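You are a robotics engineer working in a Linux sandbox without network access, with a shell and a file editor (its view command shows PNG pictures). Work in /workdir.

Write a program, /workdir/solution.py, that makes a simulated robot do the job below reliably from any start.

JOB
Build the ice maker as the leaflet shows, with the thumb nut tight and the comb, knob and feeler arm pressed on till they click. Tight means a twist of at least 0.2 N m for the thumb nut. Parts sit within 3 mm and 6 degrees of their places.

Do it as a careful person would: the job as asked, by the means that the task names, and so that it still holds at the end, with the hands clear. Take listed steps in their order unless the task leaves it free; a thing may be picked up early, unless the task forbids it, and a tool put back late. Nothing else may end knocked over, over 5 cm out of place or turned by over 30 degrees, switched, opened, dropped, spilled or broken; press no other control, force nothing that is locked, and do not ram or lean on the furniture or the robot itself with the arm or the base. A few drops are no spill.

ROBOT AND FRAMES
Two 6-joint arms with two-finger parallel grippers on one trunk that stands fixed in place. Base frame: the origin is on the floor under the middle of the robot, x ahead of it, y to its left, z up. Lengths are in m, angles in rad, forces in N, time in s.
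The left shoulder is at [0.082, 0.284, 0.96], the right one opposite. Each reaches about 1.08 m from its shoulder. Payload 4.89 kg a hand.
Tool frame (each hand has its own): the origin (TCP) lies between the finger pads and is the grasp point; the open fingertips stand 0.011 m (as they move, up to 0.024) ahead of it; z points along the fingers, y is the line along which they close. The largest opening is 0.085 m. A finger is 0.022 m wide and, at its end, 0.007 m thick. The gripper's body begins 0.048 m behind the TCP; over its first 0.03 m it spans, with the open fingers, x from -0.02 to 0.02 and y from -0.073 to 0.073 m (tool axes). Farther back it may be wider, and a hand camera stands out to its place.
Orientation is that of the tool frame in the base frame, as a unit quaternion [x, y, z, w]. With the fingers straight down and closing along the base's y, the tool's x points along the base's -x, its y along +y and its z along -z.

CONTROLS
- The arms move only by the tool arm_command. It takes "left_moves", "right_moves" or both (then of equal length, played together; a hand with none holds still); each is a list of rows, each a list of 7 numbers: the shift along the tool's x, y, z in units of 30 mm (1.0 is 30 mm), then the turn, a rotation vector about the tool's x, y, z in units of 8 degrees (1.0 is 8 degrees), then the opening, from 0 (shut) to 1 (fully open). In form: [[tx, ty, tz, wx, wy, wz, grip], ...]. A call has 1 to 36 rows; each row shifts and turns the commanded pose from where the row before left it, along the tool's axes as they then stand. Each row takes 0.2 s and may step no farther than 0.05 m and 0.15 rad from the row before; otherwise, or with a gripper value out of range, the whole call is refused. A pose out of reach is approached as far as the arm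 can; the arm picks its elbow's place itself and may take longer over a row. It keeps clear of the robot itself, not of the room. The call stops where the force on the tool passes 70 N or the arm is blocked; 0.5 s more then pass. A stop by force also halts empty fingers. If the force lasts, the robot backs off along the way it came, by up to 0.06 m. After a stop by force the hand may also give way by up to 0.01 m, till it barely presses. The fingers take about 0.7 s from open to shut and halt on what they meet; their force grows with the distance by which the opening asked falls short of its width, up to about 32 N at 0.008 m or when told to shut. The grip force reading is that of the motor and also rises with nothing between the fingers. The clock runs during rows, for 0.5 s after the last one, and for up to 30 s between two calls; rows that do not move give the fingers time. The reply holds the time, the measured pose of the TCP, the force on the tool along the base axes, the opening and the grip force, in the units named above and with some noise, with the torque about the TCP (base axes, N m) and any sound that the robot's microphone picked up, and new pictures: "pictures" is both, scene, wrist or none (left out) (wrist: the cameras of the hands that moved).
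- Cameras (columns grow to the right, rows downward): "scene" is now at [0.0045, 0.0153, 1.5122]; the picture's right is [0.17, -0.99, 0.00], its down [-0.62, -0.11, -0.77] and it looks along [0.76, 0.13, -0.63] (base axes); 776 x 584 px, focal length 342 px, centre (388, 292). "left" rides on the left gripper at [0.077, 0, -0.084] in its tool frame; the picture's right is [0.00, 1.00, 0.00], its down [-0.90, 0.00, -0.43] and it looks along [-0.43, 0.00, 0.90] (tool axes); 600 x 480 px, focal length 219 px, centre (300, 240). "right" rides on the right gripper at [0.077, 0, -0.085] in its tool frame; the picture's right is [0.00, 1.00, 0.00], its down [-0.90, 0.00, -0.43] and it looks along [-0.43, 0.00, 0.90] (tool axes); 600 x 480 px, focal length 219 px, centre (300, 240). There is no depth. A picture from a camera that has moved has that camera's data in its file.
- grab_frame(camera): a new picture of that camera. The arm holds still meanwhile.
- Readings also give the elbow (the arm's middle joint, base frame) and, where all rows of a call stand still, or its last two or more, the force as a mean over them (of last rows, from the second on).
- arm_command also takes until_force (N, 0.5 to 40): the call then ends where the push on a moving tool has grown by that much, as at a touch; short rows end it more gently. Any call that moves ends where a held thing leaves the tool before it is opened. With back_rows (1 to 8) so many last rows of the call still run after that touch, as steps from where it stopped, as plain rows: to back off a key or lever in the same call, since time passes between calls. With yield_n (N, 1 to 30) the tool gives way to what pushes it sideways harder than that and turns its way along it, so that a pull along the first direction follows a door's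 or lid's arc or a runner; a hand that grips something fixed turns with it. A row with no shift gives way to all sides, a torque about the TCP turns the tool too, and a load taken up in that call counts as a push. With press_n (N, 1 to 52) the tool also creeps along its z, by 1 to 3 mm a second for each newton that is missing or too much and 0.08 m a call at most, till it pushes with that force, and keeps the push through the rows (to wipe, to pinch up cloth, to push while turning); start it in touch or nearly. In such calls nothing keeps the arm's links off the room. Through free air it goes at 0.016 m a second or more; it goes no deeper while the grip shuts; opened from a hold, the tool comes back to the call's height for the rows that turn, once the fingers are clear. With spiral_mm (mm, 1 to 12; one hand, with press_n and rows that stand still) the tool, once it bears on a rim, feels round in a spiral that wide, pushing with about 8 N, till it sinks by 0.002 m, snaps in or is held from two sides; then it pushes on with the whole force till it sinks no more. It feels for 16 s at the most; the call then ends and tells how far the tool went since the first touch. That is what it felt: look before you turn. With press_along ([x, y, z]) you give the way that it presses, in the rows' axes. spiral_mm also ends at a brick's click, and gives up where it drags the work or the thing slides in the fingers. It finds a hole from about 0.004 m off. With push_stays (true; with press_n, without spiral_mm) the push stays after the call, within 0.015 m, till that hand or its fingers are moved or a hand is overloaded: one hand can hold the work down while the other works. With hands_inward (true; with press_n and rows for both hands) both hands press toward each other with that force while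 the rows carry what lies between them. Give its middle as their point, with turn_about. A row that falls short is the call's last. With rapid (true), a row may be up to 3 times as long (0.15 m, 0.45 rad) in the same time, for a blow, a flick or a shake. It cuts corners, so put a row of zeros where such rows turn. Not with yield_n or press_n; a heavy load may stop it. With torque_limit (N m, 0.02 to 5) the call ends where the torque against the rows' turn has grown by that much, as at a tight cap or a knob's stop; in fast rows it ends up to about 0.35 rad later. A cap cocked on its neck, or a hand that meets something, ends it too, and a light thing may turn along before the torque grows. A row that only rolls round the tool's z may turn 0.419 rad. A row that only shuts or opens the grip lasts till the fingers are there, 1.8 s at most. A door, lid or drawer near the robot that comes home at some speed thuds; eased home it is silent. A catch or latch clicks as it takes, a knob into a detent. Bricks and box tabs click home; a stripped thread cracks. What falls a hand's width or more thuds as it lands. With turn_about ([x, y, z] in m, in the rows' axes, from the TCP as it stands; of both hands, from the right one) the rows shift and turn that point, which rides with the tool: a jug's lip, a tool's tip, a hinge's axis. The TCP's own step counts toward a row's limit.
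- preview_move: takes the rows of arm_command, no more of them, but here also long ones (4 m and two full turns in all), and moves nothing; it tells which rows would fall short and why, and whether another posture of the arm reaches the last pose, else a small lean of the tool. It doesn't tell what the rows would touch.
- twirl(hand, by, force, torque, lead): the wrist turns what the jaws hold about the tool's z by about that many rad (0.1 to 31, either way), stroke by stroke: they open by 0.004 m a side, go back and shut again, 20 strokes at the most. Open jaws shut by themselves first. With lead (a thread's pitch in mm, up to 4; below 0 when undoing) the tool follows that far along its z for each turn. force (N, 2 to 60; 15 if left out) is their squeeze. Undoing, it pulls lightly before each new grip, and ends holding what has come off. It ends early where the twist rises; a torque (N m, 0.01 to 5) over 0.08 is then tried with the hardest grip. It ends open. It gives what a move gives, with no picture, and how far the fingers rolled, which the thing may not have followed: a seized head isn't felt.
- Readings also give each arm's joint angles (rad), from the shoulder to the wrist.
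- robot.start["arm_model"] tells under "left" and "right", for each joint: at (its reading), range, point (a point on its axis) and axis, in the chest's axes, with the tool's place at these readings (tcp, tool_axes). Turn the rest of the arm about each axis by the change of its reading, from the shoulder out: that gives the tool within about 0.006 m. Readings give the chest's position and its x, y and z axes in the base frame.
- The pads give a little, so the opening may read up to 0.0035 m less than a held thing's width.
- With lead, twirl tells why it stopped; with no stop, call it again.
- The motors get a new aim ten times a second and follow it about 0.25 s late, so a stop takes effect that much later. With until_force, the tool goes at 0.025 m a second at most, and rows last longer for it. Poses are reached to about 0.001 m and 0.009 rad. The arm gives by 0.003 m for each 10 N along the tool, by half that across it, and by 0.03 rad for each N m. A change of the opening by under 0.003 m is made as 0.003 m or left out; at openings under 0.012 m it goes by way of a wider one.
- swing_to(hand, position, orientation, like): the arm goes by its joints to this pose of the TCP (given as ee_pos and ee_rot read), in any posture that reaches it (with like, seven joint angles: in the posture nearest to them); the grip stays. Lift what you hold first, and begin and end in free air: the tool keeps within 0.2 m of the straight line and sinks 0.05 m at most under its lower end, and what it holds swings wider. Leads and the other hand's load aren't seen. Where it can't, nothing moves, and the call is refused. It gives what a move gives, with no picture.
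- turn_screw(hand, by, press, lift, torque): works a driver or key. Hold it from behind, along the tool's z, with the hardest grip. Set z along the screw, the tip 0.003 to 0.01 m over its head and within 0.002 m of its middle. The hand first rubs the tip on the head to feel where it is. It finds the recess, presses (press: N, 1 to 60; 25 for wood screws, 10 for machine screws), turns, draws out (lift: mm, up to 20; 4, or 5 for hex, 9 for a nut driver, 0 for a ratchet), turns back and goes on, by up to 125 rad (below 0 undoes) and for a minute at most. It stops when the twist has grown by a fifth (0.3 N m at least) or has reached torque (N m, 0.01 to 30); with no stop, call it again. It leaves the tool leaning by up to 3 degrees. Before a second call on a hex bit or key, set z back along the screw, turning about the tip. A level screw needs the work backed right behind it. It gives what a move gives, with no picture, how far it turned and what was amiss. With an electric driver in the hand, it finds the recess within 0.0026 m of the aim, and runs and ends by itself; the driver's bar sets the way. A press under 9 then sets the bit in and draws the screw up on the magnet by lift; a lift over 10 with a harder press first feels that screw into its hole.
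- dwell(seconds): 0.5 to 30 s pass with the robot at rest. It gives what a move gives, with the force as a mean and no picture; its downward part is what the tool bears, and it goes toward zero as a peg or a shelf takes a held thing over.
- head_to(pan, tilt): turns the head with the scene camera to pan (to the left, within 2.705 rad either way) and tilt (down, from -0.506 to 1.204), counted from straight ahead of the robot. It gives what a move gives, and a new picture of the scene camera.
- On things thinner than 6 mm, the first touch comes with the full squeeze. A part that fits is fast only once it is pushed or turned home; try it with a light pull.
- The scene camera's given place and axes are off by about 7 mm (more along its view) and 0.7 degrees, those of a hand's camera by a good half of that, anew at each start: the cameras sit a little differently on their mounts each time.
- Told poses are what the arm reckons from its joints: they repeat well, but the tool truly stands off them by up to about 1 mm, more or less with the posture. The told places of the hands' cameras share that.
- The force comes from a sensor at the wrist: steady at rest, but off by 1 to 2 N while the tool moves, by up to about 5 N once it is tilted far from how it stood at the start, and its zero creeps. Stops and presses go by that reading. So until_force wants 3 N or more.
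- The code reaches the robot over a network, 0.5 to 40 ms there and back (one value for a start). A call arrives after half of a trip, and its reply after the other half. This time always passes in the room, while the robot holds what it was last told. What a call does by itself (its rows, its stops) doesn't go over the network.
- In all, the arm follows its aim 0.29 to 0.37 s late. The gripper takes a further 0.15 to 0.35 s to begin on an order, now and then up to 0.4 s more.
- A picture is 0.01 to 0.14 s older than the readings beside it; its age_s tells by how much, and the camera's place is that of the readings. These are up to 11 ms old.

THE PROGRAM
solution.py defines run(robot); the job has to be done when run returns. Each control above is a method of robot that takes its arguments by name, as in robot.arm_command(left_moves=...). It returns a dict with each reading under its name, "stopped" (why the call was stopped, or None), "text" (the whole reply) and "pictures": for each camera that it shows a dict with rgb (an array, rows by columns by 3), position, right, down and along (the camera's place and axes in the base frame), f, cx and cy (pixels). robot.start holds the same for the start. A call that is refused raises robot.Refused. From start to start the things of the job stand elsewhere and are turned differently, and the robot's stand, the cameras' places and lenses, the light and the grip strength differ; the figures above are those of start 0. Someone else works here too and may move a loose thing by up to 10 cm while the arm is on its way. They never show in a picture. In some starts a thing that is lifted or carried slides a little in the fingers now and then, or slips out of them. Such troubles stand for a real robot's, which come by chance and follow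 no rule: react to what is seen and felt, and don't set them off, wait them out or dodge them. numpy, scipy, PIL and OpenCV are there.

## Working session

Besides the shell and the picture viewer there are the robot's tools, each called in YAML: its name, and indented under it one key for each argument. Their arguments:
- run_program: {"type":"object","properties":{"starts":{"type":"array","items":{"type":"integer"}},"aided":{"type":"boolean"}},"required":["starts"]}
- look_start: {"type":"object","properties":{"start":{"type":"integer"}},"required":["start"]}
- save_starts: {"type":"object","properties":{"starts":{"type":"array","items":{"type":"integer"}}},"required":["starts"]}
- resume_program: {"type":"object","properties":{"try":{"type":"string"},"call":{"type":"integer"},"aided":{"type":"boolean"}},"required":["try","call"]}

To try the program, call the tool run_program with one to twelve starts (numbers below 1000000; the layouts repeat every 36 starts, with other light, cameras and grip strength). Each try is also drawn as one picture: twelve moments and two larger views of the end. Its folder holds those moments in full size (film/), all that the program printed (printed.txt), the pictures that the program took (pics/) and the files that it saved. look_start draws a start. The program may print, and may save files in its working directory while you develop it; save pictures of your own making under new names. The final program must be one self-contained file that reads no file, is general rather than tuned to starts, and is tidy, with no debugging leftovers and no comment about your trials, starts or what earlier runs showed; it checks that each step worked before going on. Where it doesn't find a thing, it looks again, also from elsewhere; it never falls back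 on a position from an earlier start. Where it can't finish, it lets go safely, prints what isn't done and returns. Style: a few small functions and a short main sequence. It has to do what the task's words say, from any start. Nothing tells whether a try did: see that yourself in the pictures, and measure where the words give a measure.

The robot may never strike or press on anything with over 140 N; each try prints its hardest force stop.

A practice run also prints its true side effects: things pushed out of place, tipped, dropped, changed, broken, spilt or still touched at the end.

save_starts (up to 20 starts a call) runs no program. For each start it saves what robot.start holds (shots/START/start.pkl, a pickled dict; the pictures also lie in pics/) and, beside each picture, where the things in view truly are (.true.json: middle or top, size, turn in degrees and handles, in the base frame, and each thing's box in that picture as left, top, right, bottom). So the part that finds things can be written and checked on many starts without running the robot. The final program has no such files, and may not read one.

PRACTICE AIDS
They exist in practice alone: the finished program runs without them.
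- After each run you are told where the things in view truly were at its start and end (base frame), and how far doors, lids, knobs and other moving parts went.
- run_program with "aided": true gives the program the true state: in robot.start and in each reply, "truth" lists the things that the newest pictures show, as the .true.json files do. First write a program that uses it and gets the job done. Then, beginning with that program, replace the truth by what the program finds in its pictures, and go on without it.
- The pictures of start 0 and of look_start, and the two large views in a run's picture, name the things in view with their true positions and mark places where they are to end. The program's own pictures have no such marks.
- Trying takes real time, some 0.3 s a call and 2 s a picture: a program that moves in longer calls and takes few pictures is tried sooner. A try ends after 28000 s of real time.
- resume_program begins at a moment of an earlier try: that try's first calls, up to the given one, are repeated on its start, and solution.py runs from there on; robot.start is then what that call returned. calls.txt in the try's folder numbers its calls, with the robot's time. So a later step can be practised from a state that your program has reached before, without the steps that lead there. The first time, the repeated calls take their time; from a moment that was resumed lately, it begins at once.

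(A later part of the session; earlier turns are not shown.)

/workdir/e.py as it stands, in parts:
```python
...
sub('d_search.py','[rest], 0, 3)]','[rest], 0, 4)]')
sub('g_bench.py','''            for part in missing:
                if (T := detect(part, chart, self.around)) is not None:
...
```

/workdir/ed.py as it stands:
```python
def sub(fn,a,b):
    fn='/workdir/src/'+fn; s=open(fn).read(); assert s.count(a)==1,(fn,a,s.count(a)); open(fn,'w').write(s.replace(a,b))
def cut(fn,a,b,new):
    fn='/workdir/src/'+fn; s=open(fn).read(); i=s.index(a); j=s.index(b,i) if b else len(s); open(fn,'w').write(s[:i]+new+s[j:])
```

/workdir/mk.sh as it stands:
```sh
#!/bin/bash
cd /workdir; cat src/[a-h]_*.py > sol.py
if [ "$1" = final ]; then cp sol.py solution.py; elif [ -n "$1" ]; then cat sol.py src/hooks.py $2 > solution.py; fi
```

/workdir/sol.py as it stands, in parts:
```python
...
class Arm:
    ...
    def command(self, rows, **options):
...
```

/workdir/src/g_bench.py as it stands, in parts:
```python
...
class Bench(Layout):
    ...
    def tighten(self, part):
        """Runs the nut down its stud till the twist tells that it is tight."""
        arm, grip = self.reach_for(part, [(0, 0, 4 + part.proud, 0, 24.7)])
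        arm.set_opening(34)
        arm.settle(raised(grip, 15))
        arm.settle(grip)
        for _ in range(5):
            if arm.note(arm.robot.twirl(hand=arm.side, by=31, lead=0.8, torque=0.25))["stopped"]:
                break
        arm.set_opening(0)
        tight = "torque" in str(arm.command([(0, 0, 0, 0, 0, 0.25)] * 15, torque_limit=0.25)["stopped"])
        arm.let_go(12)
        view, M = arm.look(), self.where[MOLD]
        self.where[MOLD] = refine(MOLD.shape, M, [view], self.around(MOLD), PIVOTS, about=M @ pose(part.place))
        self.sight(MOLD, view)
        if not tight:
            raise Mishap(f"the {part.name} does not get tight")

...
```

View /workdir/t1.png

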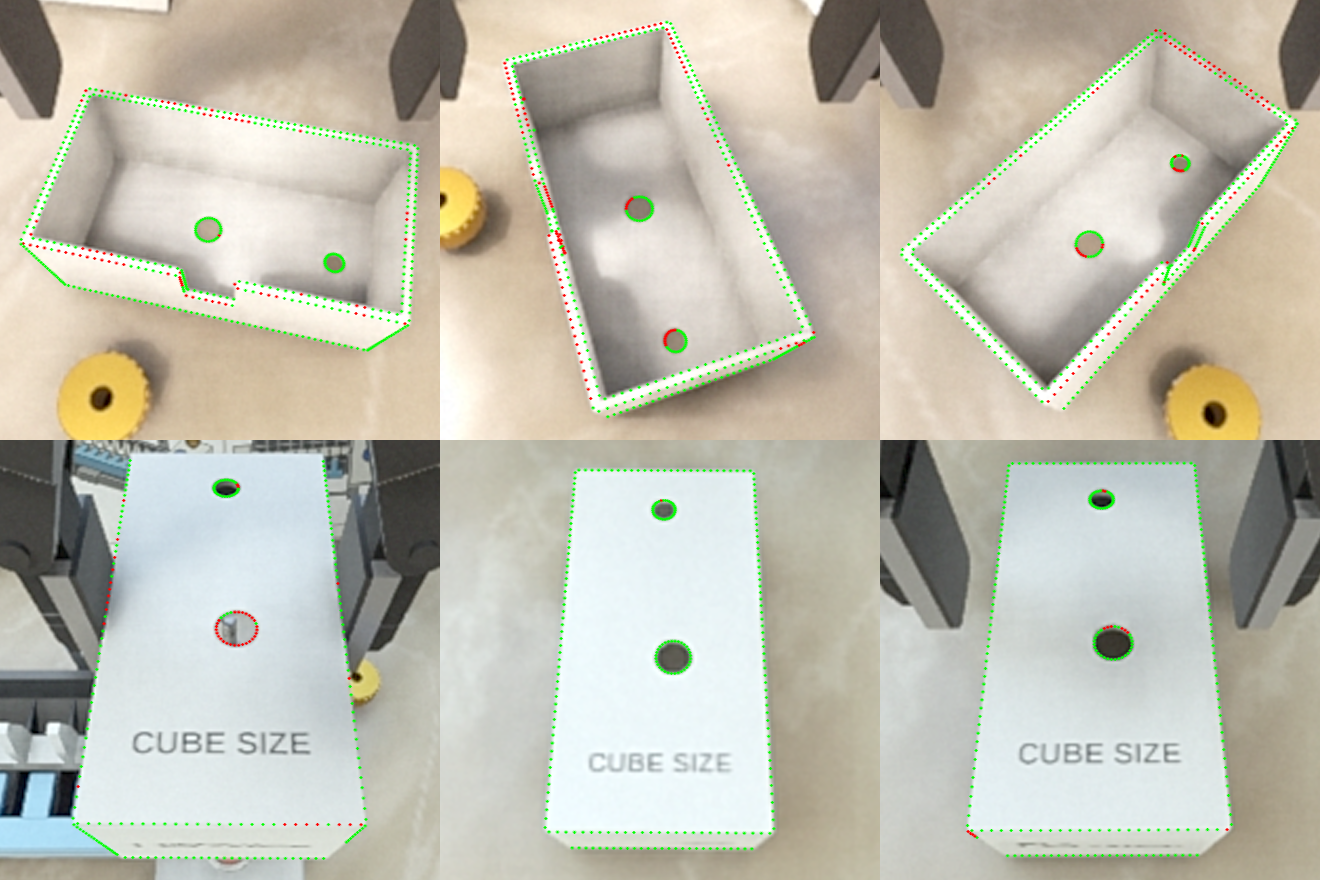

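```bash
cd /workdir; for s in 122 123 124 125; do echo "== $s"; awk '/^==put_in.*thumb nut/,/^==put_in.*size knob/' runs/050_start$s/log.txt | grep -E "^==|w2[0-9]\.[0-9]/|lowered|sight mold|torque" | cut -c1-260 ; done
```

```text
== 122
==put_in 159 thumb nut
==shift 159 thumb nut [785.07 134.85 884.82  -0.04  -0.03 -90.13]
==pick 159 thumb nut ('right', 0, array([ -0.  ,   0.  ,  27.48,  68.88, 166.3 ,  -0.  ]))
    166 r 328.6 [835.8 -46.3 912.9] [ -0.4  -0.3 -67.2] w24.8/36 F [ 0.4 -0.9  0.5] T [0.06, 0.03, 0.02]  
==set_down 166 right [800.   -60.   885.     0.     0.   -22.31]
    167 r 330.1 [ 800.3  -60.7 1012.9] [ -0.3  -0.1 -67.2] w24.8/37 F [-0.2 -0.1 -1. ] T [0.03, 0.0, 0.01]  
    168 r 331.0 [ 800.4  -60.7 1012.7] [ -0.4  -0.  -67.2] w24.8/37 F [-0.3 -0.2 -0.5] T [0.04, -0.03, 0.01]  
    169 r 333.4 [800.3 -59.6 919.6] [ -0.1  -0.1 -67.4] w24.8/37 F [0.4 0.1 0. ] T [-0.01, 0.05, 0.02]  
    170 r 334.3 [799.7 -59.5 919.5] [ -0.1  -0.1 -67.4] w24.8/37 F [ 0.6  0.2 -0.4] T [-0.02, 0.08, 0.02]  
    171 r 335.2 [799.8 -59.6 919.3] [ -0.6  -0.1 -67.4] w24.8/37 F [0.3 0.  0.1] T [0.01, 0.04, 0.01]  
    172 r 337.1 [799.7 -59.6 912.8] [  0.1  -0.1 -67.4] w24.8/36 F [-1.3  1.6  3.6] T [0.04, -0.04, 0.01]  
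 lowered thumb nut -0.72 [-0.4   0.32 -0.72  0.35  0.22 -0.1 ]
==pick 174 thumb nut ('left', 0, array([  -0.  ,   -0.  ,   27.48, -127.28,  127.28,    0.  ]))
    182 l 359.2 [800.  -59.2 912.1] [-0.   0.  67.2] w24.5/37 F [ 0.4 -0.4  0.4] T [0.05, 0.08, -0.02]  
==insert 182 left
    183 l 363.1 [ 823.1   18.9 1012.6] [0.5 0.1 0.2] w24.5/37 F [ 0.3 -0.1  0.1] T [-0.02, 0.04, -0.01]  
    184 l 364.1 [ 823.2   19.  1012.2] [0.5 0.1 0.2] w24.5/37 F [ 0.3 -0.5  0.1] T [0.03, 0.05, -0.02]  
 sight mold 0.76 d [ 0.22 -0.48  0.16 -0.02  0.02  0.08] [784.59 134.63 884.98  -0.04   0.01 -90.05]
    185 l 365.5 [ 823.2   18.2 1001.1] [-0.6 -0.5 -0.1] w24.5/37 F [ 0.2 -0.1 -0.2] T [-0.02, 0.04, 0.02]  
    186 l 366.4 [ 823.3   18.3 1000.9] [-0.6 -0.5 -0.1] w24.5/37 F [ 0.2  0.2 -0.1] T [-0.05, 0.05, 0.01]  
 sight mold 0.79 d [-0.08  0.01  0.14  0.01  0.07  0.09] [784.6  134.71 885.12   0.02   0.05 -89.95]
    187 l 367.7 [823.6  19.  998. ] [ 0.2 -0.  -0.1] w24.5/37 F [ 0.5 -0.3  0.1] T [0.03, 0.09, -0.01]  
    188 l 368.6 [823.4  18.7 999. ] [ 0.2 -0.  -0.1] w24.5/37 F [ 0.8  0.4 -0.3] T [-0.08, 0.11, -0.01]  
    189 l 372.1 [823.1  18.4 984.4] [ 0.1 -0.1  0.2] w24.1/36 F [ 0.  -0.4  1. ] T [0.04, 0.04, -0.01] stopped in row 15 (left hand): the force on the tool changed by as much as was asked; the commanded pose now l 
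 lowered thumb nut 5.59 [ 0.27 -0.17  5.59 -0.08  0.08  0.19]
 sight mold 0.81 d [ 0.16 -0.13 -0.09 -0.01 -0.03 -0.17] [784.47 134.55 885.03  -0.02   0.04 -90.12]
==tighten 193 thumb nut
 sight mold 0.82 d [-0.02  0.16  0.    0.01  0.05 -0.05] [784.63 134.57 885.03   0.03   0.07 -90.17]
    201 l 552.3 [821.7  19.2 981.4] [  0.2  -0.1 -17.9] w36.0/0 F [ 0.6  0.3 -0.1] T [-0.06, 0.1, 0.0] the twist at the wrist rose to the torque asked for {'fingers rolled': 3.491, 'strokes': 4}
    202 l 553.6 [821.7  19.2 981.4] [  0.2  -0.1 -18.1] w24.1/37 F [ 0.6 -0.4 -0.1] T [-0.22, 0.1, -0.05]  
    203 l 554.9 [821.7  19.3 981.4] [  0.2  -0.2 -21.9] w24.1/37 F [0.2 0.1 0.6] T [-0.04, 0.03, -0.15] stopped in row 4 (left hand): the torque grew by the amount asked; the commanded pose is now the measured one 
 sight mold 0.79 d [-0.03  0.01 -0.03  0.02 -0.02 -0.  ] [784.39 135.14 885.06   0.     0.09 -90.16]
==put_in 206 size knob
== 123
==put_in 198 thumb nut
==pick 198 thumb nut ('right', 0, array([ -0.  ,   0.  ,  27.48,   0.  , 180.  ,  -0.  ]))
    209 r 420.8 [ 778.6 -350.9  912.6] [  0.2  -0.4 -10.8] w24.9/42 F [-0.1 -0.1  0.1] T [0.01, -0.02, -0.01]  
==insert 209 right
    210 r 423.7 [ 883.4 -260.4 1013.1] [ 0.  -0.1  0.3] w24.9/42 F [-0.3  0.  -0.6] T [-0.01, -0.02, -0.02]  
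    211 r 425.4 [ 883.7 -259.2 1012. ] [ 0.  -0.2  0.3] w24.9/42 F [ 0.3 -0.3 -0.6] T [0.03, 0.07, 0.0]  
 sight mold 0.7 d [ 0.04  0.01  0.24 -0.03  0.07  0.08] [ 844.18 -144.08  884.73   -0.04    0.02  -89.63]
    212 r 426.6 [ 883.3 -260.5 1001.2] [ 0.  -0.5  0.3] w24.9/42 F [ 0.2 -0.6 -0.8] T [0.08, 0.03, 0.0]  
    213 r 427.4 [ 883.3 -260.7 1001.2] [-0.1 -0.6  0.3] w24.9/41 F [ 0.1 -0.5 -0.8] T [0.08, 0.03, 0.01]  
 sight mold 0.73 d [ 0.84 -0.08 -0.04 -0.    0.    0.06] [ 844.1  -144.92  884.69   -0.04    0.03  -89.57]
    214 r 428.5 [ 883.2 -260.3  999.2] [-0.1 -0.6  0.3] w24.9/42 F [ 0.2 -0.4  0.1] T [0.06, 0.03, 0.0]  
    215 r 432.0 [ 883.2 -260.2  984.9] [ 0.5 -0.6  0.7] w24.9/41 F [-0.6  0.4  0.4] T [-0.01, -0.03, -0.02] stopped in row 15 (right hand): the force on the tool changed by as much as was asked; the commanded pose now  
 lowered thumb nut 5.82 [0.14 0.67 5.82 0.42 0.01 0.26]
 sight mold 0.77 d [-0.59  0.38 -0.08  0.   -0.05 -0.26] [ 844.48 -144.32  884.61   -0.08   -0.01  -89.83]
==tighten 219 thumb nut
 sight mold 0.76 d [-0.33  0.05  0.09  0.02  0.   -0.03] [ 844.53 -144.    884.7    -0.06   -0.03  -89.87]
    227 r 609.5 [ 884.2 -260.3  980.6] [-0.3  0.9 35.9] w37.6/0 F [-0.1 -0.2 -0.2] T [0.03, -0.02, -0.02] the twist at the wrist rose to the torque asked for {'fingers rolled': 3.979, 'strokes': 4}
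    228 r 610.9 [ 884.2 -260.3  980.7] [-0.3  0.9 36. ] w24.9/42 F [ 0.7 -0.4 -0.1] T [0.21, 0.08, 0.0]  
    229 r 611.9 [ 884.2 -260.3  980.7] [-0.4  0.8 35.2] w24.9/42 F [-0.3 -0.7  0.2] T [0.08, -0.05, -0.16] stopped in row 3 (right hand): the torque grew by the amount asked; the commanded pose is now the measured one 
 sight mold 0.71 d [ 0.07 -0.06  0.18 -0.    0.01  0.01] [ 844.93 -144.74  884.76   -0.08   -0.04  -89.8 ]
==put_in 232 size knob
== 124
==put_in 175 thumb nut
==pick 175 thumb nut ('right', 0, array([ -0.  ,  -0.  ,  27.48, -46.59, 173.87,   0.  ]))
    182 r 361.0 [ 777.5 -104.5  912.8] [ 0.1  0.3 69.9] w24.8/42 F [-0.3  0.1  0.4] T [0.02, -0.02, 0.01]  
==insert 182 right
    183 r 364.6 [ 831.8  -40.1 1012.1] [-0.1 -0.   0.3] w24.8/42 F [-0.5 -0.3 -0.4] T [0.04, -0.06, 0.0]  
    184 r 365.5 [ 831.7  -40.  1012.5] [-0.1 -0.1  0.5] w24.8/42 F [-0.5 -0.2 -0.3] T [0.02, -0.05, -0.01]  
 sight mold 0.75 d [ 0.13  0.05 -0.04 -0.03 -0.03  0.05] [794.6   75.18 884.88  -0.05   0.01 -89.71]
    185 r 366.6 [ 833.1  -40.1 1002.1] [-0.1 -0.1  0.5] w24.8/42 F [-0.4 -0.4 -0.2] T [0.04, -0.04, -0.01]  
    186 r 367.5 [ 833.2  -40.2 1001.7] [-0.1 -0.1  0.5] w24.8/42 F [-0.4 -0.3 -0.1] T [0.04, -0.04, 0.0]  
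 sight mold 0.78 d [ 0.16  0.02 -0.07 -0.01 -0.04 -0.08] [794.63  75.03 884.81  -0.09  -0.02 -89.8 ]
    187 r 368.7 [833.1 -41.2 999.8] [-0.1 -0.1  0. ] w24.8/42 F [-0.1 -0.1 -0.3] T [0.02, 0.01, 0.01]  
    188 r 369.6 [832.5 -39.9 999.1] [0.  0.3 0. ] w24.8/42 F [-0.2 -0.1 -0.4] T [0.02, -0.01, 0.01]  
    189 r 370.6 [832.2 -41.2 999.1] [-0.1  0.1  0.5] w24.8/42 F [-0.7 -0.2 -0.8] T [0.02, -0.07, -0.01]  
    190 r 371.4 [832.4 -41.2 999.5] [-0.1  0.1  0.5] w24.8/42 F [-0.5  0.2 -1.1] T [-0.03, -0.05, 0.0]  
    191 r 372.3 [833.6 -40.3 999.3] [-0.1  0.1 -0.1] w24.8/42 F [-0.5 -0.2 -0.8] T [0.02, -0.04, 0.01]  
    192 r 373.1 [832.4 -40.  999.2] [-0.1  0.1 -0.1] w24.8/42 F [-0.1 -0.5 -0.8] T [0.08, 0.0, 0.01]  
    193 r 374.0 [832.3 -41.2 999.2] [-0.   0.1  0.3] w24.8/42 F [-0.3 -0.2 -0.7] T [0.03, -0.01, 0.0]  
    194 r 377.4 [832.7 -40.9 985.2] [-0.   0.1  0.3] w24.8/42 F [-0.3  0.   0.9] T [0.02, -0.03, 0.01] stopped in row 15 (right hand): the force on the tool changed by as much as was asked; the commanded pose now  
 lowered thumb nut 5.78 [ 0.04 -0.14  5.78  0.03  0.07  0.14]
 sight mold 0.76 d [ 0.36 -0.    0.11  0.    0.07 -0.07] [794.63  74.66 884.92  -0.03   0.04 -89.87]
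==tighten 198 thumb nut
 sight mold 0.78 d [-0.04  0.25 -0.07  0.01 -0.07 -0.1 ] [794.88  74.7  884.85  -0.08  -0.02 -89.97]
    212 r 559.6 [831.6 -42.6 980.1] [-0.1  0.6 39.4] w36.7/0 F [-0.5  0.1 -0.7] T [-0.02, -0.06, 0.01] the twist at the wrist rose to the torque asked for {'fingers rolled': 4.067, 'strokes': 4}
    213 r 561.0 [831.6 -42.6 980.2] [-0.2  0.5 39.5] w24.1/42 F [-0.8  0.2 -0.6] T [-0.27, -0.19, 0.13]  
    214 r 562.0 [831.5 -42.6 980.2] [-0.2  0.5 38.3] w24.1/42 F [-0.2  0.1 -0.3] T [0.02, -0.01, -0.15] stopped in row 3 (right hand): the torque grew by the amount asked; the commanded pose is now the measured one 
 sight mold 0.74 d [ 0.02 -0.02  0.09  0.04  0.03  0.01] [794.93  73.61 884.92  -0.03  -0.03 -90.55]
==put_in 217 size knob
== 125
==put_in 827 thumb nut
==pick 827 thumb nut ('right', 0, array([ -0.  ,   0.  ,  27.48,   0.  , 180.  ,  -0.  ]))
    840 r 3047.4 [ 746.7 -265.   912.4] [0.1 0.3 4. ] w24.0/50 F [-1.1 -0.3 -0.1] T [0.04, -0.15, 0.01]  
==insert 840 right
    841 r 3050.5 [ 853.4 -131.7 1012.4] [-0.3  0.5  0. ] w24.0/50 F [-0.6 -0.9 -1.6] T [0.12, -0.06, 0.0]  
    842 r 3052.2 [ 853.4 -130.6 1012.2] [-0.3  0.5  0. ] w24.0/50 F [-0.3 -1.2 -1.2] T [0.15, -0.04, 0.02]  
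 sight mold 0.75 d [ 0.47 -0.14  0.32  0.03  0.08 -0.09] [815.77 -15.53 885.1    0.02   0.03 -90.09]
    843 r 3053.3 [ 853.6 -131.9 1000.1] [0.1 0.1 0. ] w24.0/50 F [-0.6 -0.8 -0.9] T [0.1, -0.07, 0.02]  
    844 r 3054.1 [ 853.5 -131.9 1000.1] [0.1 0.1 0. ] w24.0/50 F [-0.2 -0.3 -1.1] T [0.03, -0.01, 0.02]  
 sight mold 0.73 d [-0.42  0.17 -0.2  -0.03 -0.11 -0.07] [815.94 -15.12 884.9   -0.09  -0.04 -90.16]
    845 r 3055.2 [ 853.4 -130.9  999. ] [0.1 0.1 0. ] w24.0/50 F [-0.9 -0.4 -1.3] T [0.04, -0.09, 0.03]  
    846 r 3058.7 [ 853.6 -130.9  984.4] [-0.3  0.5  0. ] w24.0/50 F [-0.9 -0.9  0.5] T [0.11, -0.12, 0.01] stopped in row 15 (right hand): the force on the tool changed by as much as was asked; the commanded pose now  
 lowered thumb nut 5.42 [ 0.11  0.05  5.42 -0.26  0.13  0.16]
 sight mold 0.78 d [-0.53 -0.35  0.01  0.02  0.02  0.03] [815.59 -14.58 884.91  -0.06  -0.04 -90.13]
==tighten 850 thumb nut
 sight mold 0.78 d [ 0.14 -0.05  0.08 -0.01  0.02 -0.04] [815.53 -14.72 884.99  -0.05  -0.02 -90.17]
    859 r 3232.0 [ 853.5 -131.   981.4] [  0.4  -0.4 -10.3] w35.5/0 F [-0.6 -0.9 -0.7] T [0.12, -0.05, 0.03] the twist at the wrist rose to the torque asked for {'fingers rolled': 3.56, 'strokes': 4}
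    860 r 3233.4 [ 853.5 -131.   981.5] [  0.4  -0.4 -10.3] w24.0/50 F [ 0.6 -0.8 -1.1] T [-0.13, -0.08, 0.01]  
    861 r 3234.4 [ 853.5 -130.9  981.4] [  0.2  -0.5 -11.9] w23.7/49 F [-0.4 -0.9  0.6] T [0.08, 0.03, -0.22] stopped in row 3 (right hand): the torque grew by the amount asked; the commanded pose is now the measured one 
 sight mold 0.78 d [ 0.16 -0.06  0.1   0.02  0.06 -0.01] [811.04 -16.81 885.12   0.01   0.04 -87.96]
==put_in 864 size knob
```

```bash
cd /workdir && cat x5.py; echo ----; cat mkx.py; echo ---; cat rs; ls runs | tail -22; cat m5.py | head -30
```

```text
def run(robot):
    b=restore(robot); part=NUT; b.where.pop(FEELER,None)
    arm, grip = b.reach_for(part, [(0, 0, 7.5, 90, 24.7)])
    def tr(w):
        r=arm.command(np.zeros((1,6)),pictures='wrist')
        t=r.get('truth'); t=t['things'] if isinstance(t,dict) else t or []
        d={x['name']:x.get('yaw') for x in t}
        log('   TRUTH',w,'mold',d['head cover'],'nut',d['thumb nut'],'rel',d['thumb nut']-d['head cover']); return d
    d=tr('open'); y0=arm.angles(grip)[2]; yaw=d['thumb nut']+36*round((y0+5-d['thumb nut'])/36)
    T=flat(*grip[:3,3],yaw)@DOWN; arm.set_opening(31); arm.settle(raised(T,18)); arm.settle(T); arm.set_opening(0)
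    for i in range(3):
        arm.command([(0, 0, 0, 0, 0, 0.25)] * 2); tr(i)
    arm.let_go(6)
----
# python mkx.py RUN CALL file.py : dev solution that restores the state saved at/before CALL
import sys,pickle,base64,os
run,call,fn=sys.argv[1],int(sys.argv[2]),sys.argv[3]
S=pickle.load(open(f'/workdir/runs/{run}/state.pkl','rb')); k=max(k for k in S if k<=call); print('state of call',k)
os.system('./mk.sh dev empty.py')
open('solution.py','a').write('''
import base64
SAVED=pickle.loads(base64.b64decode(%r)); PN={p.name:p for p in (MOLD,*STEPS)}
def restore(robot):
    arms=[]
    for side,(mount,opening,load,held) in zip(('left','right'),SAVED['arms']):
        globals()['calibrate']=lambda p,m=mount:m
        robot.start.setdefault('pictures',{}); robot.start['pictures'].setdefault(side,None)
        a=Arm(robot,side); a.opening=opening if load else min(85,max(opening,a.width)); a.load=PN.get(load); a.held=held; arms.append(a)
    b=Bench(arms); b.where={PN[k]:T for k,T in SAVED['where'].items()}; b.built={PN[k]:T for k,T in SAVED['built'].items()}
    b.area=ConvexHull(SAVED['area']); b.back=SAVED['back']; NCALL[0]=%d
    return b
'''%(base64.b64encode(pickle.dumps(S[k])),call)+open(fn).read())
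---
#!/bin/bash
# rs RUN CALL PART : resume build that hunts for PART and fits it
cd /workdir; cat > x6.py <<EOF
def told(r,self,part,near):
    t=LAST[0].get('truth'); t=t['things'] if isinstance(t,dict) else t or []
    for x in t:
        if x['name'].endswith(part.name): log('  TRUTH',x['name'],x['centre'],'tilt',x.get('tilt'),'| found',None if part not in self.where else (carry(self.where[part],part.shape.middle).round(),round(tilt_of(self.where[part]))))
spy(Bench,'hunt',after=told)
def run(robot):
    b=restore(robot); b.free_hands()
    try:
        b.hunt($3,flat($4,$5,885)); b.persist($3,5)
    except Mishap as e: print('FAILED',e)
EOF
python mkx.py $1 $2 x6.py
036_start117
036_start118
036_start119
036_start120
036_start121
037_start117
038_start117
039_start117
040_start117
041_start117
042_start117
043_start117
044_start118
045_start121
046_start0
047_start27
048_start27
049_start4
050_start122
050_start123
050_start124
050_start125
from dev import *
import sys,re
for run in sys.argv[1:]:
    V=views(run); out=[]; t=open(f'runs/{run}/log.txt').read(); S_=pickle.load(open(f'runs/{run}/state.pkl','rb'))
    for m in re.finditer(r'==hunt (\d+)',t):
        n=[int(x) for x in re.findall(r'  view (\d+)',t[m.end():])[:3]]; L=state(run,int(m.group(1))); T=L.where[MOLD]; mid=middle_of(MOLD,T)
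        vs=[V[i] for i in n]; d=norm(np.mean([v.tool[:2,3] for v in vs],0)-mid)
        if d>150: continue
        f=detect(MOLD,Chart(vs,mid-200,mid+240),L.around)
        out.append('%d/%d/d%.0f:%s'%(n[0],len(L.built),d,'-' if not f else '%.0f(%.2f)'%(gap_between(MOLD,f[0],T),likeness(MOLD.shape,f[0],vs,L.around(MOLD,f[0])))))
    print(run,*out,flush=True); del V
```

```bash
cd /workdir && tail -4 runs/050_start123/calls.txt; python - <<'E'
s=open('/workdir/x5.py').read().replace("range(3)","range(9)").replace("0.25)] * 2)","0.125)] * 1)")
open('/workdir/x5b.py','w').write(s)
E
python mkx.py 050_start123 317 x5b.py; grep -nE "^==" runs/050_start123/log.txt | tail -3
```

```text
314 733.5 s arm_command
315 735.2 s arm_command
316 736.0 s arm_command
317 738.9 s arm_command
state of call 312
507:==insert 286 right
532:==press 298 feeler arm
553:==free_hands 312
```

resume_program:
  try: "050_start123"
  call: 317
  aided: true

```text
start 123: the program ran to its end; ended at 769 s after 27 calls; force stops 0; side effects: none; picture: runs/051_start123/film.png
truly, at the start (base frame, m): ejector rake middle [0.743, 0.022, 0.9], turned -107.0 degrees; fill cup middle [0.717, -0.123, 0.908], turned -29.0 degrees; mold thermostat middle [0.96, 0.153, 0.893], turned 62.0 degrees; drive module middle [0.854, -0.348, 0.91], turned 3.0 degrees; head cover middle [0.869, -0.473, 0.905], turned -119.0 degrees; stripper comb middle [0.766, 0.253, 0.893], turned -91.0 degrees; thumb nut middle [0.779, -0.351, 0.893], turned 11.0 degrees; size knob middle [0.725, -0.365, 0.892], turned -177.0 degrees; feeler arm middle [0.723, -0.238, 0.894], turned -125.0 degrees
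truly, at the end (base frame, m): ejector rake middle [0.846, -0.152, 0.934], turned -90.0 degrees; fill cup middle [0.846, -0.051, 0.928], turned -90.0 degrees; mold thermostat middle [0.809, -0.262, 0.919], turned 90.0 degrees; drive module middle [0.85, -0.26, 0.936], turned -90.0 degrees; head cover middle [0.845, -0.262, 0.931], turned -90.0 degrees; stripper comb middle [0.819, -0.146, 0.922], turned -90.0 degrees; thumb nut middle [0.884, -0.262, 0.96], turned 7.0 degrees; size knob middle [0.838, -0.265, 0.959], turned -172.0 degrees; feeler arm middle [0.779, -0.176, 0.92], turned -91.0 degrees; ice mold middle [0.835, -0.161, 0.926], turned -90.0 degrees; leaflet middle [1.112, -0.149, 1.018], turned -96.0 degrees; snake plant middle [1.16, -0.5, 1.135], turned 90.0 degrees
truly, parts that move: sandwich press switch turns from -7 (shut) to 7 (open) degrees: -7 at the start, -7 to -7 on the way, -7 at the end; sandwich press plate turns from 0 (shut) to 100 (open) degrees: -0 at the start, -0 to -0 on the way, -0 at the end; union drawer slides from 0 (shut) to 110 (open) mm: 0 at the start, 0 to 0 on the way, 0 at the end
```

```bash
cd /workdir; cut -c1-150 runs/051_start123/log.txt | tail -42
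```

```text
    -1 l 738.9 [ 518.7  479.1 1078.3] [-0.5 -0.1  0.1] w85.1/0 F [ 0.1 -0.7 -0.5] T [0.08, 0.03, 0.0]  
    0 r 738.9 [ 521.1 -480.8 1079.8] [ 0.  -0.3  0.1] w85.1/0 F [-0.7  0.2 -0.4] T [-0.03, -0.08, -0.01]  
    318 r 743.0 [ 882.4 -260.9 1007.7] [-0.   0.5  0.1] w85.1/0 F [-0.5 -0.1 -0.1] T [0.02, -0.06, 0.0]  
    319 r 744.7 [ 882.7 -260.1 1006.9] [-0.   0.3  0.1] w85.1/0 F [-0.6 -0.1 -0.2] T [0.03, -0.08, -0.01]  
  view 0
 sight mold 0.76 d [ 0.29 -0.13  0.08  0.   -0.    0.31] [ 844.82 -145.28  884.67   -0.09   -0.02  -89.73]
    320 r 745.7 [ 882.6 -260.2 1007.2] [-0.   0.3  0.1] w85.1/0 F [-0.6 -0.1 -0.3] T [0.03, -0.07, -0.02]  
   TRUTH open mold -90.0 nut 12.0 rel 102.0
    321 r 747.6 [ 882.6 -260.2 1007.2] [-0.   0.3  0.1] w31.2/0 F [-0.6 -0.2 -0.1] T [0.03, -0.08, 0.0]  
    322 r 748.6 [ 883.1 -260.7 1000. ] [-0.1 -0.  12. ] w31.2/0 F [-0.9 -0.3  0. ] T [0.04, -0.13, 0.0]  
    323 r 749.7 [ 883.7 -260.9  982.7] [-0.1 -0.  11.9] w31.2/0 F [-0.5 -0.3  0.2] T [0.04, -0.07, 0.0]  
    324 r 751.1 [ 883.7 -260.8  982.8] [-0.1 -0.  11.9] w23.6/42 F [-0.1  0.5  0.3] T [0.27, -0.01, -0.02]  
    325 r 752.0 [ 883.7 -260.8  982.8] [-0.1 -0.  11.4] w23.6/42 F [-0.4 -0.1  0.1] T [0.02, -0.06, 0.27]  
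    326 r 752.8 [ 883.7 -260.8  982.8] [-0.1 -0.  11.3] w23.6/42 F [-0.1 -0.5 -0.2] T [0.24, -0.05, 0.1]  
   TRUTH 0 mold -90.0 nut 11.0 rel 101.0
    327 r 753.7 [ 883.7 -260.8  982.8] [-0.1 -0.  10.6] w23.6/42 F [-0.4 -0.4  0. ] T [-0.04, -0.07, 0.29]  
    328 r 754.5 [ 883.7 -260.8  982.8] [-0.   0.  10.4] w23.9/42 F [-1.  -1.1  0.3] T [-0.06, -0.17, 0.16]  
   TRUTH 1 mold -90.0 nut 11.0 rel 101.0
    329 r 755.4 [ 883.8 -260.8  982.8] [-0.   0.   9.8] w23.9/42 F [-0.5 -0.3  0. ] T [-0.01, -0.09, 0.34]  
    330 r 756.2 [ 883.8 -260.8  982.8] [-0.   0.   9.4] w23.9/42 F [-1.2 -0.8  0.4] T [-0.18, -0.15, 0.24]  
   TRUTH 2 mold -90.0 nut 11.0 rel 101.0
    331 r 757.1 [ 883.8 -260.8  982.8] [-0.   0.   8.7] w23.9/42 F [-0.5 -0.2  0.1] T [0.02, -0.1, 0.38]  
    332 r 757.9 [ 883.8 -260.8  982.8] [-0.   0.   8.4] w23.9/42 F [-0.1  0.3 -0.1] T [0.2, -0.04, 0.19]  
   TRUTH 3 mold -90.0 nut 10.0 rel 100.0
    333 r 758.8 [ 883.8 -260.8  982.8] [ 0.  -0.   7.6] w23.9/42 F [-0.7 -0.9  0.1] T [0.1, -0.13, 0.41]  
    334 r 759.6 [ 883.8 -260.8  982.8] [ 0.  -0.   7.2] w23.9/42 F [-1.4 -1.4  0.5] T [-0.02, -0.16, 0.24]  
   TRUTH 4 mold -90.0 nut 10.0 rel 100.0
    335 r 760.5 [ 883.7 -260.9  982.7] [-0.   0.   6.8] w23.9/42 F [-1.3 -1.3  0.5] T [-0.04, -0.15, 0.36]  
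    336 r 761.3 [ 883.7 -260.9  982.7] [ 0.  -0.   6.5] w23.9/42 F [-0.6  0.3  0.1] T [-0.07, -0.09, 0.27]  
   TRUTH 5 mold -90.0 nut 9.0 rel 99.0
    337 r 762.2 [ 883.7 -260.9  982.7] [-0.   0.   5.8] w23.9/42 F [-0.9 -0.1  0.1] T [-0.04, -0.18, 0.45]  
    338 r 763.0 [ 883.7 -261.   982.7] [-0.   0.   5.4] w23.9/42 F [-1.5 -1.6  0.8] T [0.22, -0.16, 0.17]  
   TRUTH 6 mold -90.0 nut 8.0 rel 98.0
    339 r 763.9 [ 883.7 -261.   982.7] [-0.   0.   4.6] w23.9/42 F [-0.1  0.   0.3] T [-0.07, -0.03, 0.48]  
    340 r 764.7 [ 883.6 -261.1  982.7] [-0.   0.   4.2] w23.9/42 F [-1.3 -1.3  0.9] T [0.16, -0.06, 0.2]  
   TRUTH 7 mold -90.0 nut 8.0 rel 98.0
    341 r 765.5 [ 883.6 -261.1  982.7] [-0.   0.   3.8] w23.9/42 F [-0.4  0.3 -0.1] T [-0.07, -0.06, 0.45]  
    342 r 766.4 [ 883.6 -261.2  982.6] [-0.   0.   3.6] w23.9/41 F [-0.7 -1.4  0.3] T [-0.11, 0.02, 0.25]  
   TRUTH 8 mold -90.0 nut 7.0 rel 97.0
    343 r 767.6 [ 883.6 -261.2  982.7] [-0.   0.   2.9] w30.0/0 F [-0.4 -0.1  0. ] T [0.02, -0.07, -0.01]  
    344 r 768.9 [ 883.9 -261.3 1008.6] [-0.   0.   2.9] w30.0/0 F [-0.2  0.  -0.6] T [0.01, -0.02, -0.01]  
```

```bash
cd /workdir && python - <<'E'
from ed import *
sub('g_bench.py','''        tight = "torque" in str(arm.command([(0, 0, 0, 0, 0, 0.25)] * 15, torque_limit=0.25)["stopped"])
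''','''        turn = [(0, 0, 0, 0, 0, 0.25)]
        tight = "torque" in str(arm.command(15 * turn, torque_limit=0.25)["stopped"])
        arm.command(3 * turn)
''')
sub('g_bench.py','''"""Runs the nut down its stud till the twist tells that it is tight."""''','''"""Runs the nut down its stud till the twist tells that it is tight, and then a little further."""''')
E
cat x3.py; ./mk.sh dev x3.py; ls runs | grep -E "^03[0-5]"
```

```text
# practice harness: lets parts fall on their way, to exercise the recovery
import zlib
PENDING=set(); RNG=[None]
_insert=Bench.insert
def insert(self,arm):
    part=arm.load
    if part in PENDING:
        PENDING.discard(part); rng=RNG[0]
        seat=self.puts(part,[hold_in(arm)],self.where[MOLD],-1.5)[0][1]
        for o in self.arms:
            if o is not arm: self.park(o)
        arm.go(*arm.way_up()); rows=[]
        arm.command=lambda r,**k:(rows.extend(r),{'stopped':None})[1]
        arm.move(arm.lifted(self.where[MOLD]@seat@inv(arm.held))); del arm.command
        k=int(rng.integers(max(1,len(rows)-1))); w=arm.width
        rows=[[*map(float,r),0 if i<k else (w+4)/85] for i,r in enumerate(rows)][:min(36,k+3)]+[[0]*6+[(w+4)/85]]
        arm.note(arm.robot.arm_command(**{arm.side+'_moves':rows[:36]}))
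        T=arm.tool@arm.held; arm.load,arm.held=None,np.eye(4); arm.set_opening(0); log('DROP',part.name,show(T))
        raise Astray(part,T,'has slipped out of the fingers')
    return _insert(self,arm)
_hunt=Bench.hunt; HUNTS={}
def hunt(self,part,near):
    HUNTS[part]=HUNTS.get(part,0)+1
    if HUNTS[part]>4: raise Mishap('enough')
    return _hunt(self,part,near)
Bench.hunt=hunt
Bench.insert=insert
def told(r,self,part,near):
    t=LAST[0].get('truth'); t=t['things'] if isinstance(t,dict) else t or []
    for x in t:
        if x['name'].endswith(part.name): log('  TRUTH',x['name'],x['centre'],'tilt',x.get('tilt'),'| found',None if part not in self.where else (carry(self.where[part],part.shape.middle).round(),round(tilt_of(self.where[part]))))
spy(Bench,'hunt',after=told)
def run(robot):
    b=Bench([Arm(robot,s) for s in ('left','right')]); b.survey(); rng=RNG[0]=np.random.default_rng(zlib.crc32(robot.start['pictures']['left']['rgb'].tobytes()))
    PENDING.update(p for p in STEPS if rng.random()<.5)
    for part in STEPS:
        try: b.persist(part)
        except Mishap as e:
            print('FAILED',part.name,e); log('FAILED',part.name,e)
            with suppress(Mishap): b.free_hands()
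            b.where.pop(part,None)
    for a in b.arms: b.park(a)
030_start112
030_start113
030_start114
030_start115
031_start108
031_start112
032_start112
033_start0
033_start27
033_start4
033_start9
034_start27
035_start0
```

run_program:
  starts: [2,13,20,31]
  aided: true

```text
start 2: the program ran to its end; ended at 2226 s after 792 calls; force stops 0; side effects: none; picture: runs/052_start2/film.png
truly, at the start (base frame, m): ejector rake middle [0.702, 0.383, 0.9], turned 73.0 degrees; fill cup middle [0.837, 0.34, 0.908], turned -156.0 degrees; mold thermostat middle [0.847, 0.266, 0.893], turned 68.0 degrees; drive module middle [0.802, -0.127, 0.91], turned 71.0 degrees; head cover middle [0.833, -0.272, 0.905], turned -93.0 degrees; stripper comb middle [0.744, 0.253, 0.893], turned 8.0 degrees; thumb nut middle [0.885, -0.155, 0.893], turned -64.0 degrees; size knob middle [0.69, -0.039, 0.892], turned 54.0 degrees; feeler arm middle [0.688, 0.137, 0.894], turned 129.0 degrees; ice mold middle [0.824, 0.07, 0.926], turned -90.0 degrees
truly, at the end (base frame, m): ejector rake middle [0.795, 0.069, 0.934], turned -90.0 degrees; fill cup middle [0.796, 0.171, 0.928], turned -90.0 degrees; mold thermostat middle [0.925, -0.414, 0.893], turned 87.0 degrees; head cover middle [0.794, -0.04, 0.931], turned -90.0 degrees; stripper comb middle [0.769, 0.076, 0.922], turned -90.0 degrees; size knob middle [0.787, -0.043, 0.959], turned 170.0 degrees; feeler arm middle [0.728, 0.046, 0.92], turned -90.0 degrees; bread roll middle [0.92, 0.51, 0.908]
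truly, parts that move: sandwich press switch turns from -7 (shut) to 7 (open) degrees: -7 at the start, -7 to -7 on the way, -7 at the end; relay drawer slides from 0 (shut) to 110 (open) mm: 0 at the start, 0 to 0 on the way, 0 at the end; door switch drawer slides from 0 (shut) to 110 (open) mm: 0 at the start, 0 to 0 on the way, 0 at the end; union drawer slides from 0 (shut) to 110 (open) mm: 0 at the start, 0 to 0 on the way, 0 at the end; overload drawer slides from 0 (shut) to 110 (open) mm: -0 at the start, -0 to -0 on the way, -0 at the end
Trouble: the ejector rake has slipped out of the fingers.
Trouble: the stripper comb is not where it was.
Trouble: the thermostat has slipped out of the fingers.
Trouble: the thumb nut has slipped out of the fingers.
Trouble: the thumb nut cannot be taken as it lies.
Trouble: enough.
Trouble: the mold is not to be seen.
Trouble: enough.
FAILED thumb nut enough
Trouble: the size knob has slipped out of the fingers.

start 13: the program ran to its end; ended at 3708 s after 1011 calls; force stops 0; side effects: none; picture: runs/052_start13/film.png
truly, at the start (base frame, m): ejector rake middle [0.67, 0.268, 0.9], turned -122.0 degrees; fill cup middle [0.717, 0.117, 0.908], turned -173.0 degrees; mold thermostat middle [0.907, 0.149, 0.893], turned -105.0 degrees; drive module middle [0.681, -0.19, 0.91], turned 95.0 degrees; head cover middle [0.709, -0.397, 0.905], turned -121.0 degrees; stripper comb middle [0.818, 0.222, 0.893], turned 170.0 degrees; thumb nut middle [0.799, -0.194, 0.893], turned -33.0 degrees; size knob middle [0.818, -0.239, 0.892], turned 80.0 degrees; feeler arm middle [0.688, -0.005, 0.894], turned -110.0 degrees; ice mold middle [0.824, -0.029, 0.926], turned -90.0 degrees
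truly, at the end (base frame, m): ejector rake middle [0.819, -0.021, 0.934], turned -92.0 degrees; fill cup middle [0.178, 0.037, 0.065], turned -117.0 degrees; mold thermostat middle [0.779, -0.129, 0.919], turned -86.0 degrees; drive module middle [0.819, -0.129, 0.936], turned -92.0 degrees; head cover middle [0.814, -0.131, 0.931], turned -92.0 degrees; stripper comb middle [0.792, -0.014, 0.922], turned -92.0 degrees; thumb nut middle [0.853, -0.132, 0.96], turned -10.0 degrees; size knob middle [0.806, -0.133, 0.959], turned 73.0 degrees; feeler arm middle [0.751, -0.042, 0.92], turned -92.0 degrees; bread roll middle [0.92, 0.41, 0.908]
truly, parts that move: sandwich press switch turns from -7 (shut) to 7 (open) degrees: -7 at the start, -7 to -7 on the way, -7 at the end; relay drawer slides from 0 (shut) to 110 (open) mm: 0 at the start, 0 to 0 on the way, 0 at the end; door switch drawer slides from 0 (shut) to 110 (open) mm: 0 at the start, 0 to 0 on the way, 0 at the end; union drawer slides from 0 (shut) to 110 (open) mm: 0 at the start, 0 to 0 on the way, 0 at the end; overload drawer slides from 0 (shut) to 110 (open) mm: -0 at the start, -0 to -0 on the way, -0 at the end; o-ring drawer slides from 0 (shut) to 110 (open) mm: 0 at the start, 0 to 0 on the way, 0 at the end
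Trouble: the ejector rake has slipped out of the fingers.
Trouble: the fill cup has been moved.
Trouble: the fill cup has slipped out of the fingers.
Trouble: the fill cup is not to be seen.
Trouble: enough.
FAILED fill cup enough
Trouble: the stripper comb has slipped out of the fingers.
Trouble: the drive module has slipped out of the fingers.
Trouble: the thumb nut has slipped out of the fingers.
Trouble: the feeler arm has slipped out of the fingers.

start 20: the program ran to its end; ended at 2066 s after 704 calls; force stops 0; side effects: none; picture: runs/052_start20/film.png
truly, at the start (base frame, m): ejector rake middle [0.665, 0.119, 0.9], turned 84.0 degrees; fill cup middle [0.876, 0.079, 0.908], turned -54.0 degrees; mold thermostat middle [0.712, 0.001, 0.893], turned -136.0 degrees; drive module middle [0.727, -0.334, 0.91], turned -11.0 degrees; head cover middle [0.878, -0.385, 0.905], turned -84.0 degrees; stripper comb middle [0.799, 0.139, 0.893], turned 101.0 degrees; thumb nut middle [0.941, -0.172, 0.893], turned 47.0 degrees; size knob middle [0.839, -0.319, 0.892], turned -178.0 degrees; feeler arm middle [0.665, -0.091, 0.894], turned 87.0 degrees
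truly, at the end (base frame, m): ejector rake middle [0.808, -0.126, 0.934], turned -86.0 degrees; fill cup middle [0.8, -0.025, 0.928], turned -86.0 degrees; mold thermostat middle [0.78, -0.238, 0.919], turned -84.0 degrees; drive module middle [0.82, -0.233, 0.936], turned -86.0 degrees; head cover middle [0.816, -0.236, 0.931], turned -86.0 degrees; stripper comb middle [0.781, -0.122, 0.922], turned -86.0 degrees; thumb nut middle [0.854, -0.233, 0.96], turned 15.0 degrees; size knob middle [0.808, -0.239, 0.959], turned -149.0 degrees; feeler arm middle [0.743, -0.155, 0.92], turned -86.0 degrees; sandwich press switch middle [0.879, 0.6, 0.913], turned to -7.0 degrees (shut -7.0, open 7.0)
truly, parts that move: sandwich press switch turns from -7 (shut) to 7 (open) degrees: -7 at the start, -7 to -7 on the way, -7 at the end; sandwich press plate turns from 0 (shut) to 100 (open) degrees: -0 at the start, -0 to -0 on the way, -0 at the end; relay drawer slides from 0 (shut) to 110 (open) mm: 0 at the start, 0 to 0 on the way, 0 at the end; union drawer slides from 0 (shut) to 110 (open) mm: 0 at the start, 0 to 0 on the way, 0 at the end; overload drawer slides from 0 (shut) to 110 (open) mm: -0 at the start, -0 to -0 on the way, -0 at the end; o-ring drawer slides from 0 (shut) to 110 (open) mm: 0 at the start, 0 to 0 on the way, 0 at the end; hinge cam drawer slides from 0 (shut) to 110 (open) mm: 0 at the start, 0 to 0 on the way, 0 at the end; door switch drawer slides from 0 (shut) to 110 (open) mm: 0 at the start, 0 to 0 on the way, 0 at the end
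Trouble: the ejector rake has slipped out of the fingers.
Trouble: the stripper comb has slipped out of the fingers.
Trouble: the thermostat has been moved.
Trouble: the drive module has slipped out of the fingers.
Trouble: the head cover has slipped out of the fingers.
Trouble: the thumb nut has slipped out of the fingers.

start 31: the program ran to its end; ended at 1642 s after 541 calls; force stops 0; side effects: none; picture: runs/052_start31/film.png
truly, at the start (base frame, m): ejector rake middle [0.712, 0.289, 0.9], turned -99.0 degrees; fill cup middle [0.879, 0.209, 0.908], turned -57.0 degrees; mold thermostat middle [0.815, 0.226, 0.893], turned -93.0 degrees; drive module middle [0.71, -0.079, 0.91], turned 74.0 degrees; head cover middle [0.87, -0.257, 0.905], turned -121.0 degrees; stripper comb middle [0.888, 0.289, 0.893], turned -167.0 degrees; thumb nut middle [0.771, -0.141, 0.893], turned -80.0 degrees; size knob middle [0.733, -0.005, 0.892], turned 156.0 degrees; feeler arm middle [0.767, 0.098, 0.894], turned -98.0 degrees
truly, at the end (base frame, m): ejector rake middle [0.807, 0.028, 0.934], turned -91.0 degrees; fill cup middle [0.809, 0.128, 0.928], turned -92.0 degrees; head cover middle [0.804, -0.082, 0.931], turned -91.0 degrees; stripper comb middle [0.829, 0.085, 0.942], turned -97.0 degrees; thumb nut middle [0.842, -0.083, 0.96], turned -171.0 degrees; size knob middle [0.796, -0.085, 0.959], turned 145.0 degrees; feeler arm middle [0.739, 0.005, 0.92], turned -91.0 degrees
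truly, parts that move: sandwich press switch turns from -7 (shut) to 7 (open) degrees: -7 at the start, -7 to -7 on the way, -7 at the end; relay drawer slides from 0 (shut) to 110 (open) mm: 0 at the start, 0 to 0 on the way, 0 at the end; door switch drawer slides from 0 (shut) to 110 (open) mm: 0 at the start, 0 to 0 on the way, 0 at the end; union drawer slides from 0 (shut) to 110 (open) mm: 0 at the start, 0 to 0 on the way, 0 at the end
Trouble: the ejector rake has slipped out of the fingers.
Trouble: the stripper comb has slipped out of the fingers.
Trouble: the stripper comb cannot be taken as it lies.
Trouble: enough.
FAILED stripper comb enough
Trouble: the feeler arm has slipped out of the fingers.
```

```bash
cd /workdir; grep -nE "^==|Trouble|detect|in_seat|DROP|TRUTH|FAILED" runs/052_start2/log.txt | cut -c1-190 | awk '/put_in.*thermostat/{f=1} f' | head -90
```

```text
403:==put_in 225 thermostat
404:==pick 225 thermostat ('left', 0, array([ -0.  ,   0.  ,  30.78, 109.58, 142.8 ,  -0.  ]))
408: detect thermostat 1 (array([847.13, 266.87, 884.98,  -0.01,  -0.  ,  67.54]), 0)
413: detect thermostat 1 (array([846.14, 267.05, 884.96,   0.01,  -0.01,  68.27]), 0)
422:DROP thermostat [791.61  75.42 985.1   -0.3    0.24  81.54]
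423:Trouble: the thermostat has slipped out of the fingers.
424:==free_hands 236
429:==hunt 240 thermostat [791.61  75.42 985.1   -0.3    0.24  81.54]
442: detect thermostat 0
443: in_seat thermostat 0.0 3
457: detect thermostat 0
458: in_seat thermostat 0.38 3
459:  TRUTH mold thermostat [0.925, -0.414, 0.893] tilt 90 | found None
460:==put_in 259 drive module
461:==pick 259 drive module ('right', 0, array([  -0.  ,   -0.  ,   48.09, -127.28,  127.28,    0.  ]))
473:==insert 266 right
493: in_seat drive module 0.76 1
494:==put_in 276 head cover
495:==pick 276 head cover ('right', 0, array([  -0.  ,   -0.  ,   42.91, -127.28,  127.28,    0.  ]))
509:==insert 285 right
535: in_seat head cover 0.9 1
536:==put_in 301 thumb nut
537:==pick 301 thumb nut ('right', 0, array([ -0.  ,   0.  ,  27.48,  46.59, 173.87,  -0.  ]))
553:DROP thumb nut [831.98 -40.75 985.1   -0.17  -0.18  30.  ]
554:Trouble: the thumb nut has slipped out of the fingers.
555:==free_hands 312
560:==hunt 316 thumb nut [831.98 -40.75 985.1   -0.17  -0.18  30.  ]
573: detect thumb nut 43 (array([ 845.31, -110.02,  901.76, -143.67,  108.39,    0.03]), 180)
574: in_seat thumb nut 0.02 3
587: detect thumb nut 43 (array([ 845.89, -109.78,  901.64,  129.28, -125.25,   -0.06]), 180)
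588:  TRUTH thumb nut [0.846, -0.11, 0.893] tilt 180 | found (array([ 846., -110.,  893.]), 180)
589:==put_in 334 thumb nut
590:==shift 334 thumb nut [794.96  75.91 884.95  -0.04  -0.02 -90.32]
591:==pick 334 thumb nut ('right', 370, array([ 13.81,  -0.  ,  -8.95, -61.56,   0.  , 169.14]))
603:==set_down 341 right [ 840.27 -128.4   897.3   -67.95  -70.13  -67.95]
605:Trouble: the thumb nut has slipped out of the fingers.
606:==free_hands 342
611:==hunt 346 thumb nut [ 823.31 -109.53 1032.   -131.26  119.27   -2.93]
624: detect thumb nut 40 (array([865.43, -79.69, 897.13,  36.8 , 105.47, 105.89]), 90)
625: in_seat thumb nut 0.03 3
638: detect thumb nut 33 (array([865.36, -79.57, 897.15,  35.96, 105.64, 105.63]), 90)
639:  TRUTH thumb nut [0.871, -0.073, 0.897] tilt 90 | found (array([870., -73., 897.]), 90)
640:==put_in 364 thumb nut
641:==shift 364 thumb nut [794.96  75.91 884.95  -0.04  -0.02 -90.32]
642:Trouble: the thumb nut cannot be taken as it lies.
643:==free_hands 364
646:==hunt 366 thumb nut [865.36 -79.57 897.3   35.96 105.64 105.63]
659: detect thumb nut 34 (array([865.55, -79.42, 897.11,  35.99, 105.6 , 105.62]), 90)
660: in_seat thumb nut 0.11 3
673: detect thumb nut 25 (array([865.89, -79.63, 896.85,  27.87, 104.96, 101.35]), 89)
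674:  TRUTH thumb nut [0.871, -0.073, 0.897] tilt 90 | found (array([871., -73., 897.]), 89)
675:==put_in 384 thumb nut
676:==shift 384 thumb nut [794.96  75.91 884.95  -0.04  -0.02 -90.32]
677:Trouble: the thumb nut cannot be taken as it lies.
678:==free_hands 384
681:==hunt 386 thumb nut [865.89 -79.63 897.21  27.87 104.96 101.35]
694: detect thumb nut 40 (array([865.43, -79.57, 897.18,  36.43, 105.76, 106.17]), 90)
695: in_seat thumb nut 0.11 3
708: detect thumb nut 26 (array([865.39, -79.64, 897.18,  36.37, 105.84, 106.21]), 90)
709:  TRUTH thumb nut [0.871, -0.073, 0.897] tilt 90 | found (array([870., -73., 897.]), 90)
710:==put_in 404 thumb nut
711:==shift 404 thumb nut [794.96  75.91 884.95  -0.04  -0.02 -90.32]
712:Trouble: the thumb nut cannot be taken as it lies.
713:==free_hands 404
716:Trouble: enough.
717:==free_hands 406
720:==hunt 408 mold [794.96  75.91 884.95  -0.04  -0.02 -90.32]
734: detect mold 0
748: detect mold 0
762: detect mold 0
776: detect mold 0
790: detect mold 0
791:Trouble: the mold is not to be seen.
792:==free_hands 458
795:==hunt 460 mold [794.96  75.91 884.95  -0.04  -0.02 -90.32]
808: detect mold 0
822: detect mold 0
836: detect mold 0
850: detect mold 0
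864: detect mold 0
865:Trouble: the mold is not to be seen.
866:==free_hands 509
869:==hunt 511 mold [794.96  75.91 884.95  -0.04  -0.02 -90.32]
882: detect mold 0
896: detect mold 0
910: detect mold 0
924: detect mold 0
938: detect mold 0
939:Trouble: the mold is not to be seen.
940:==free_hands 560
```

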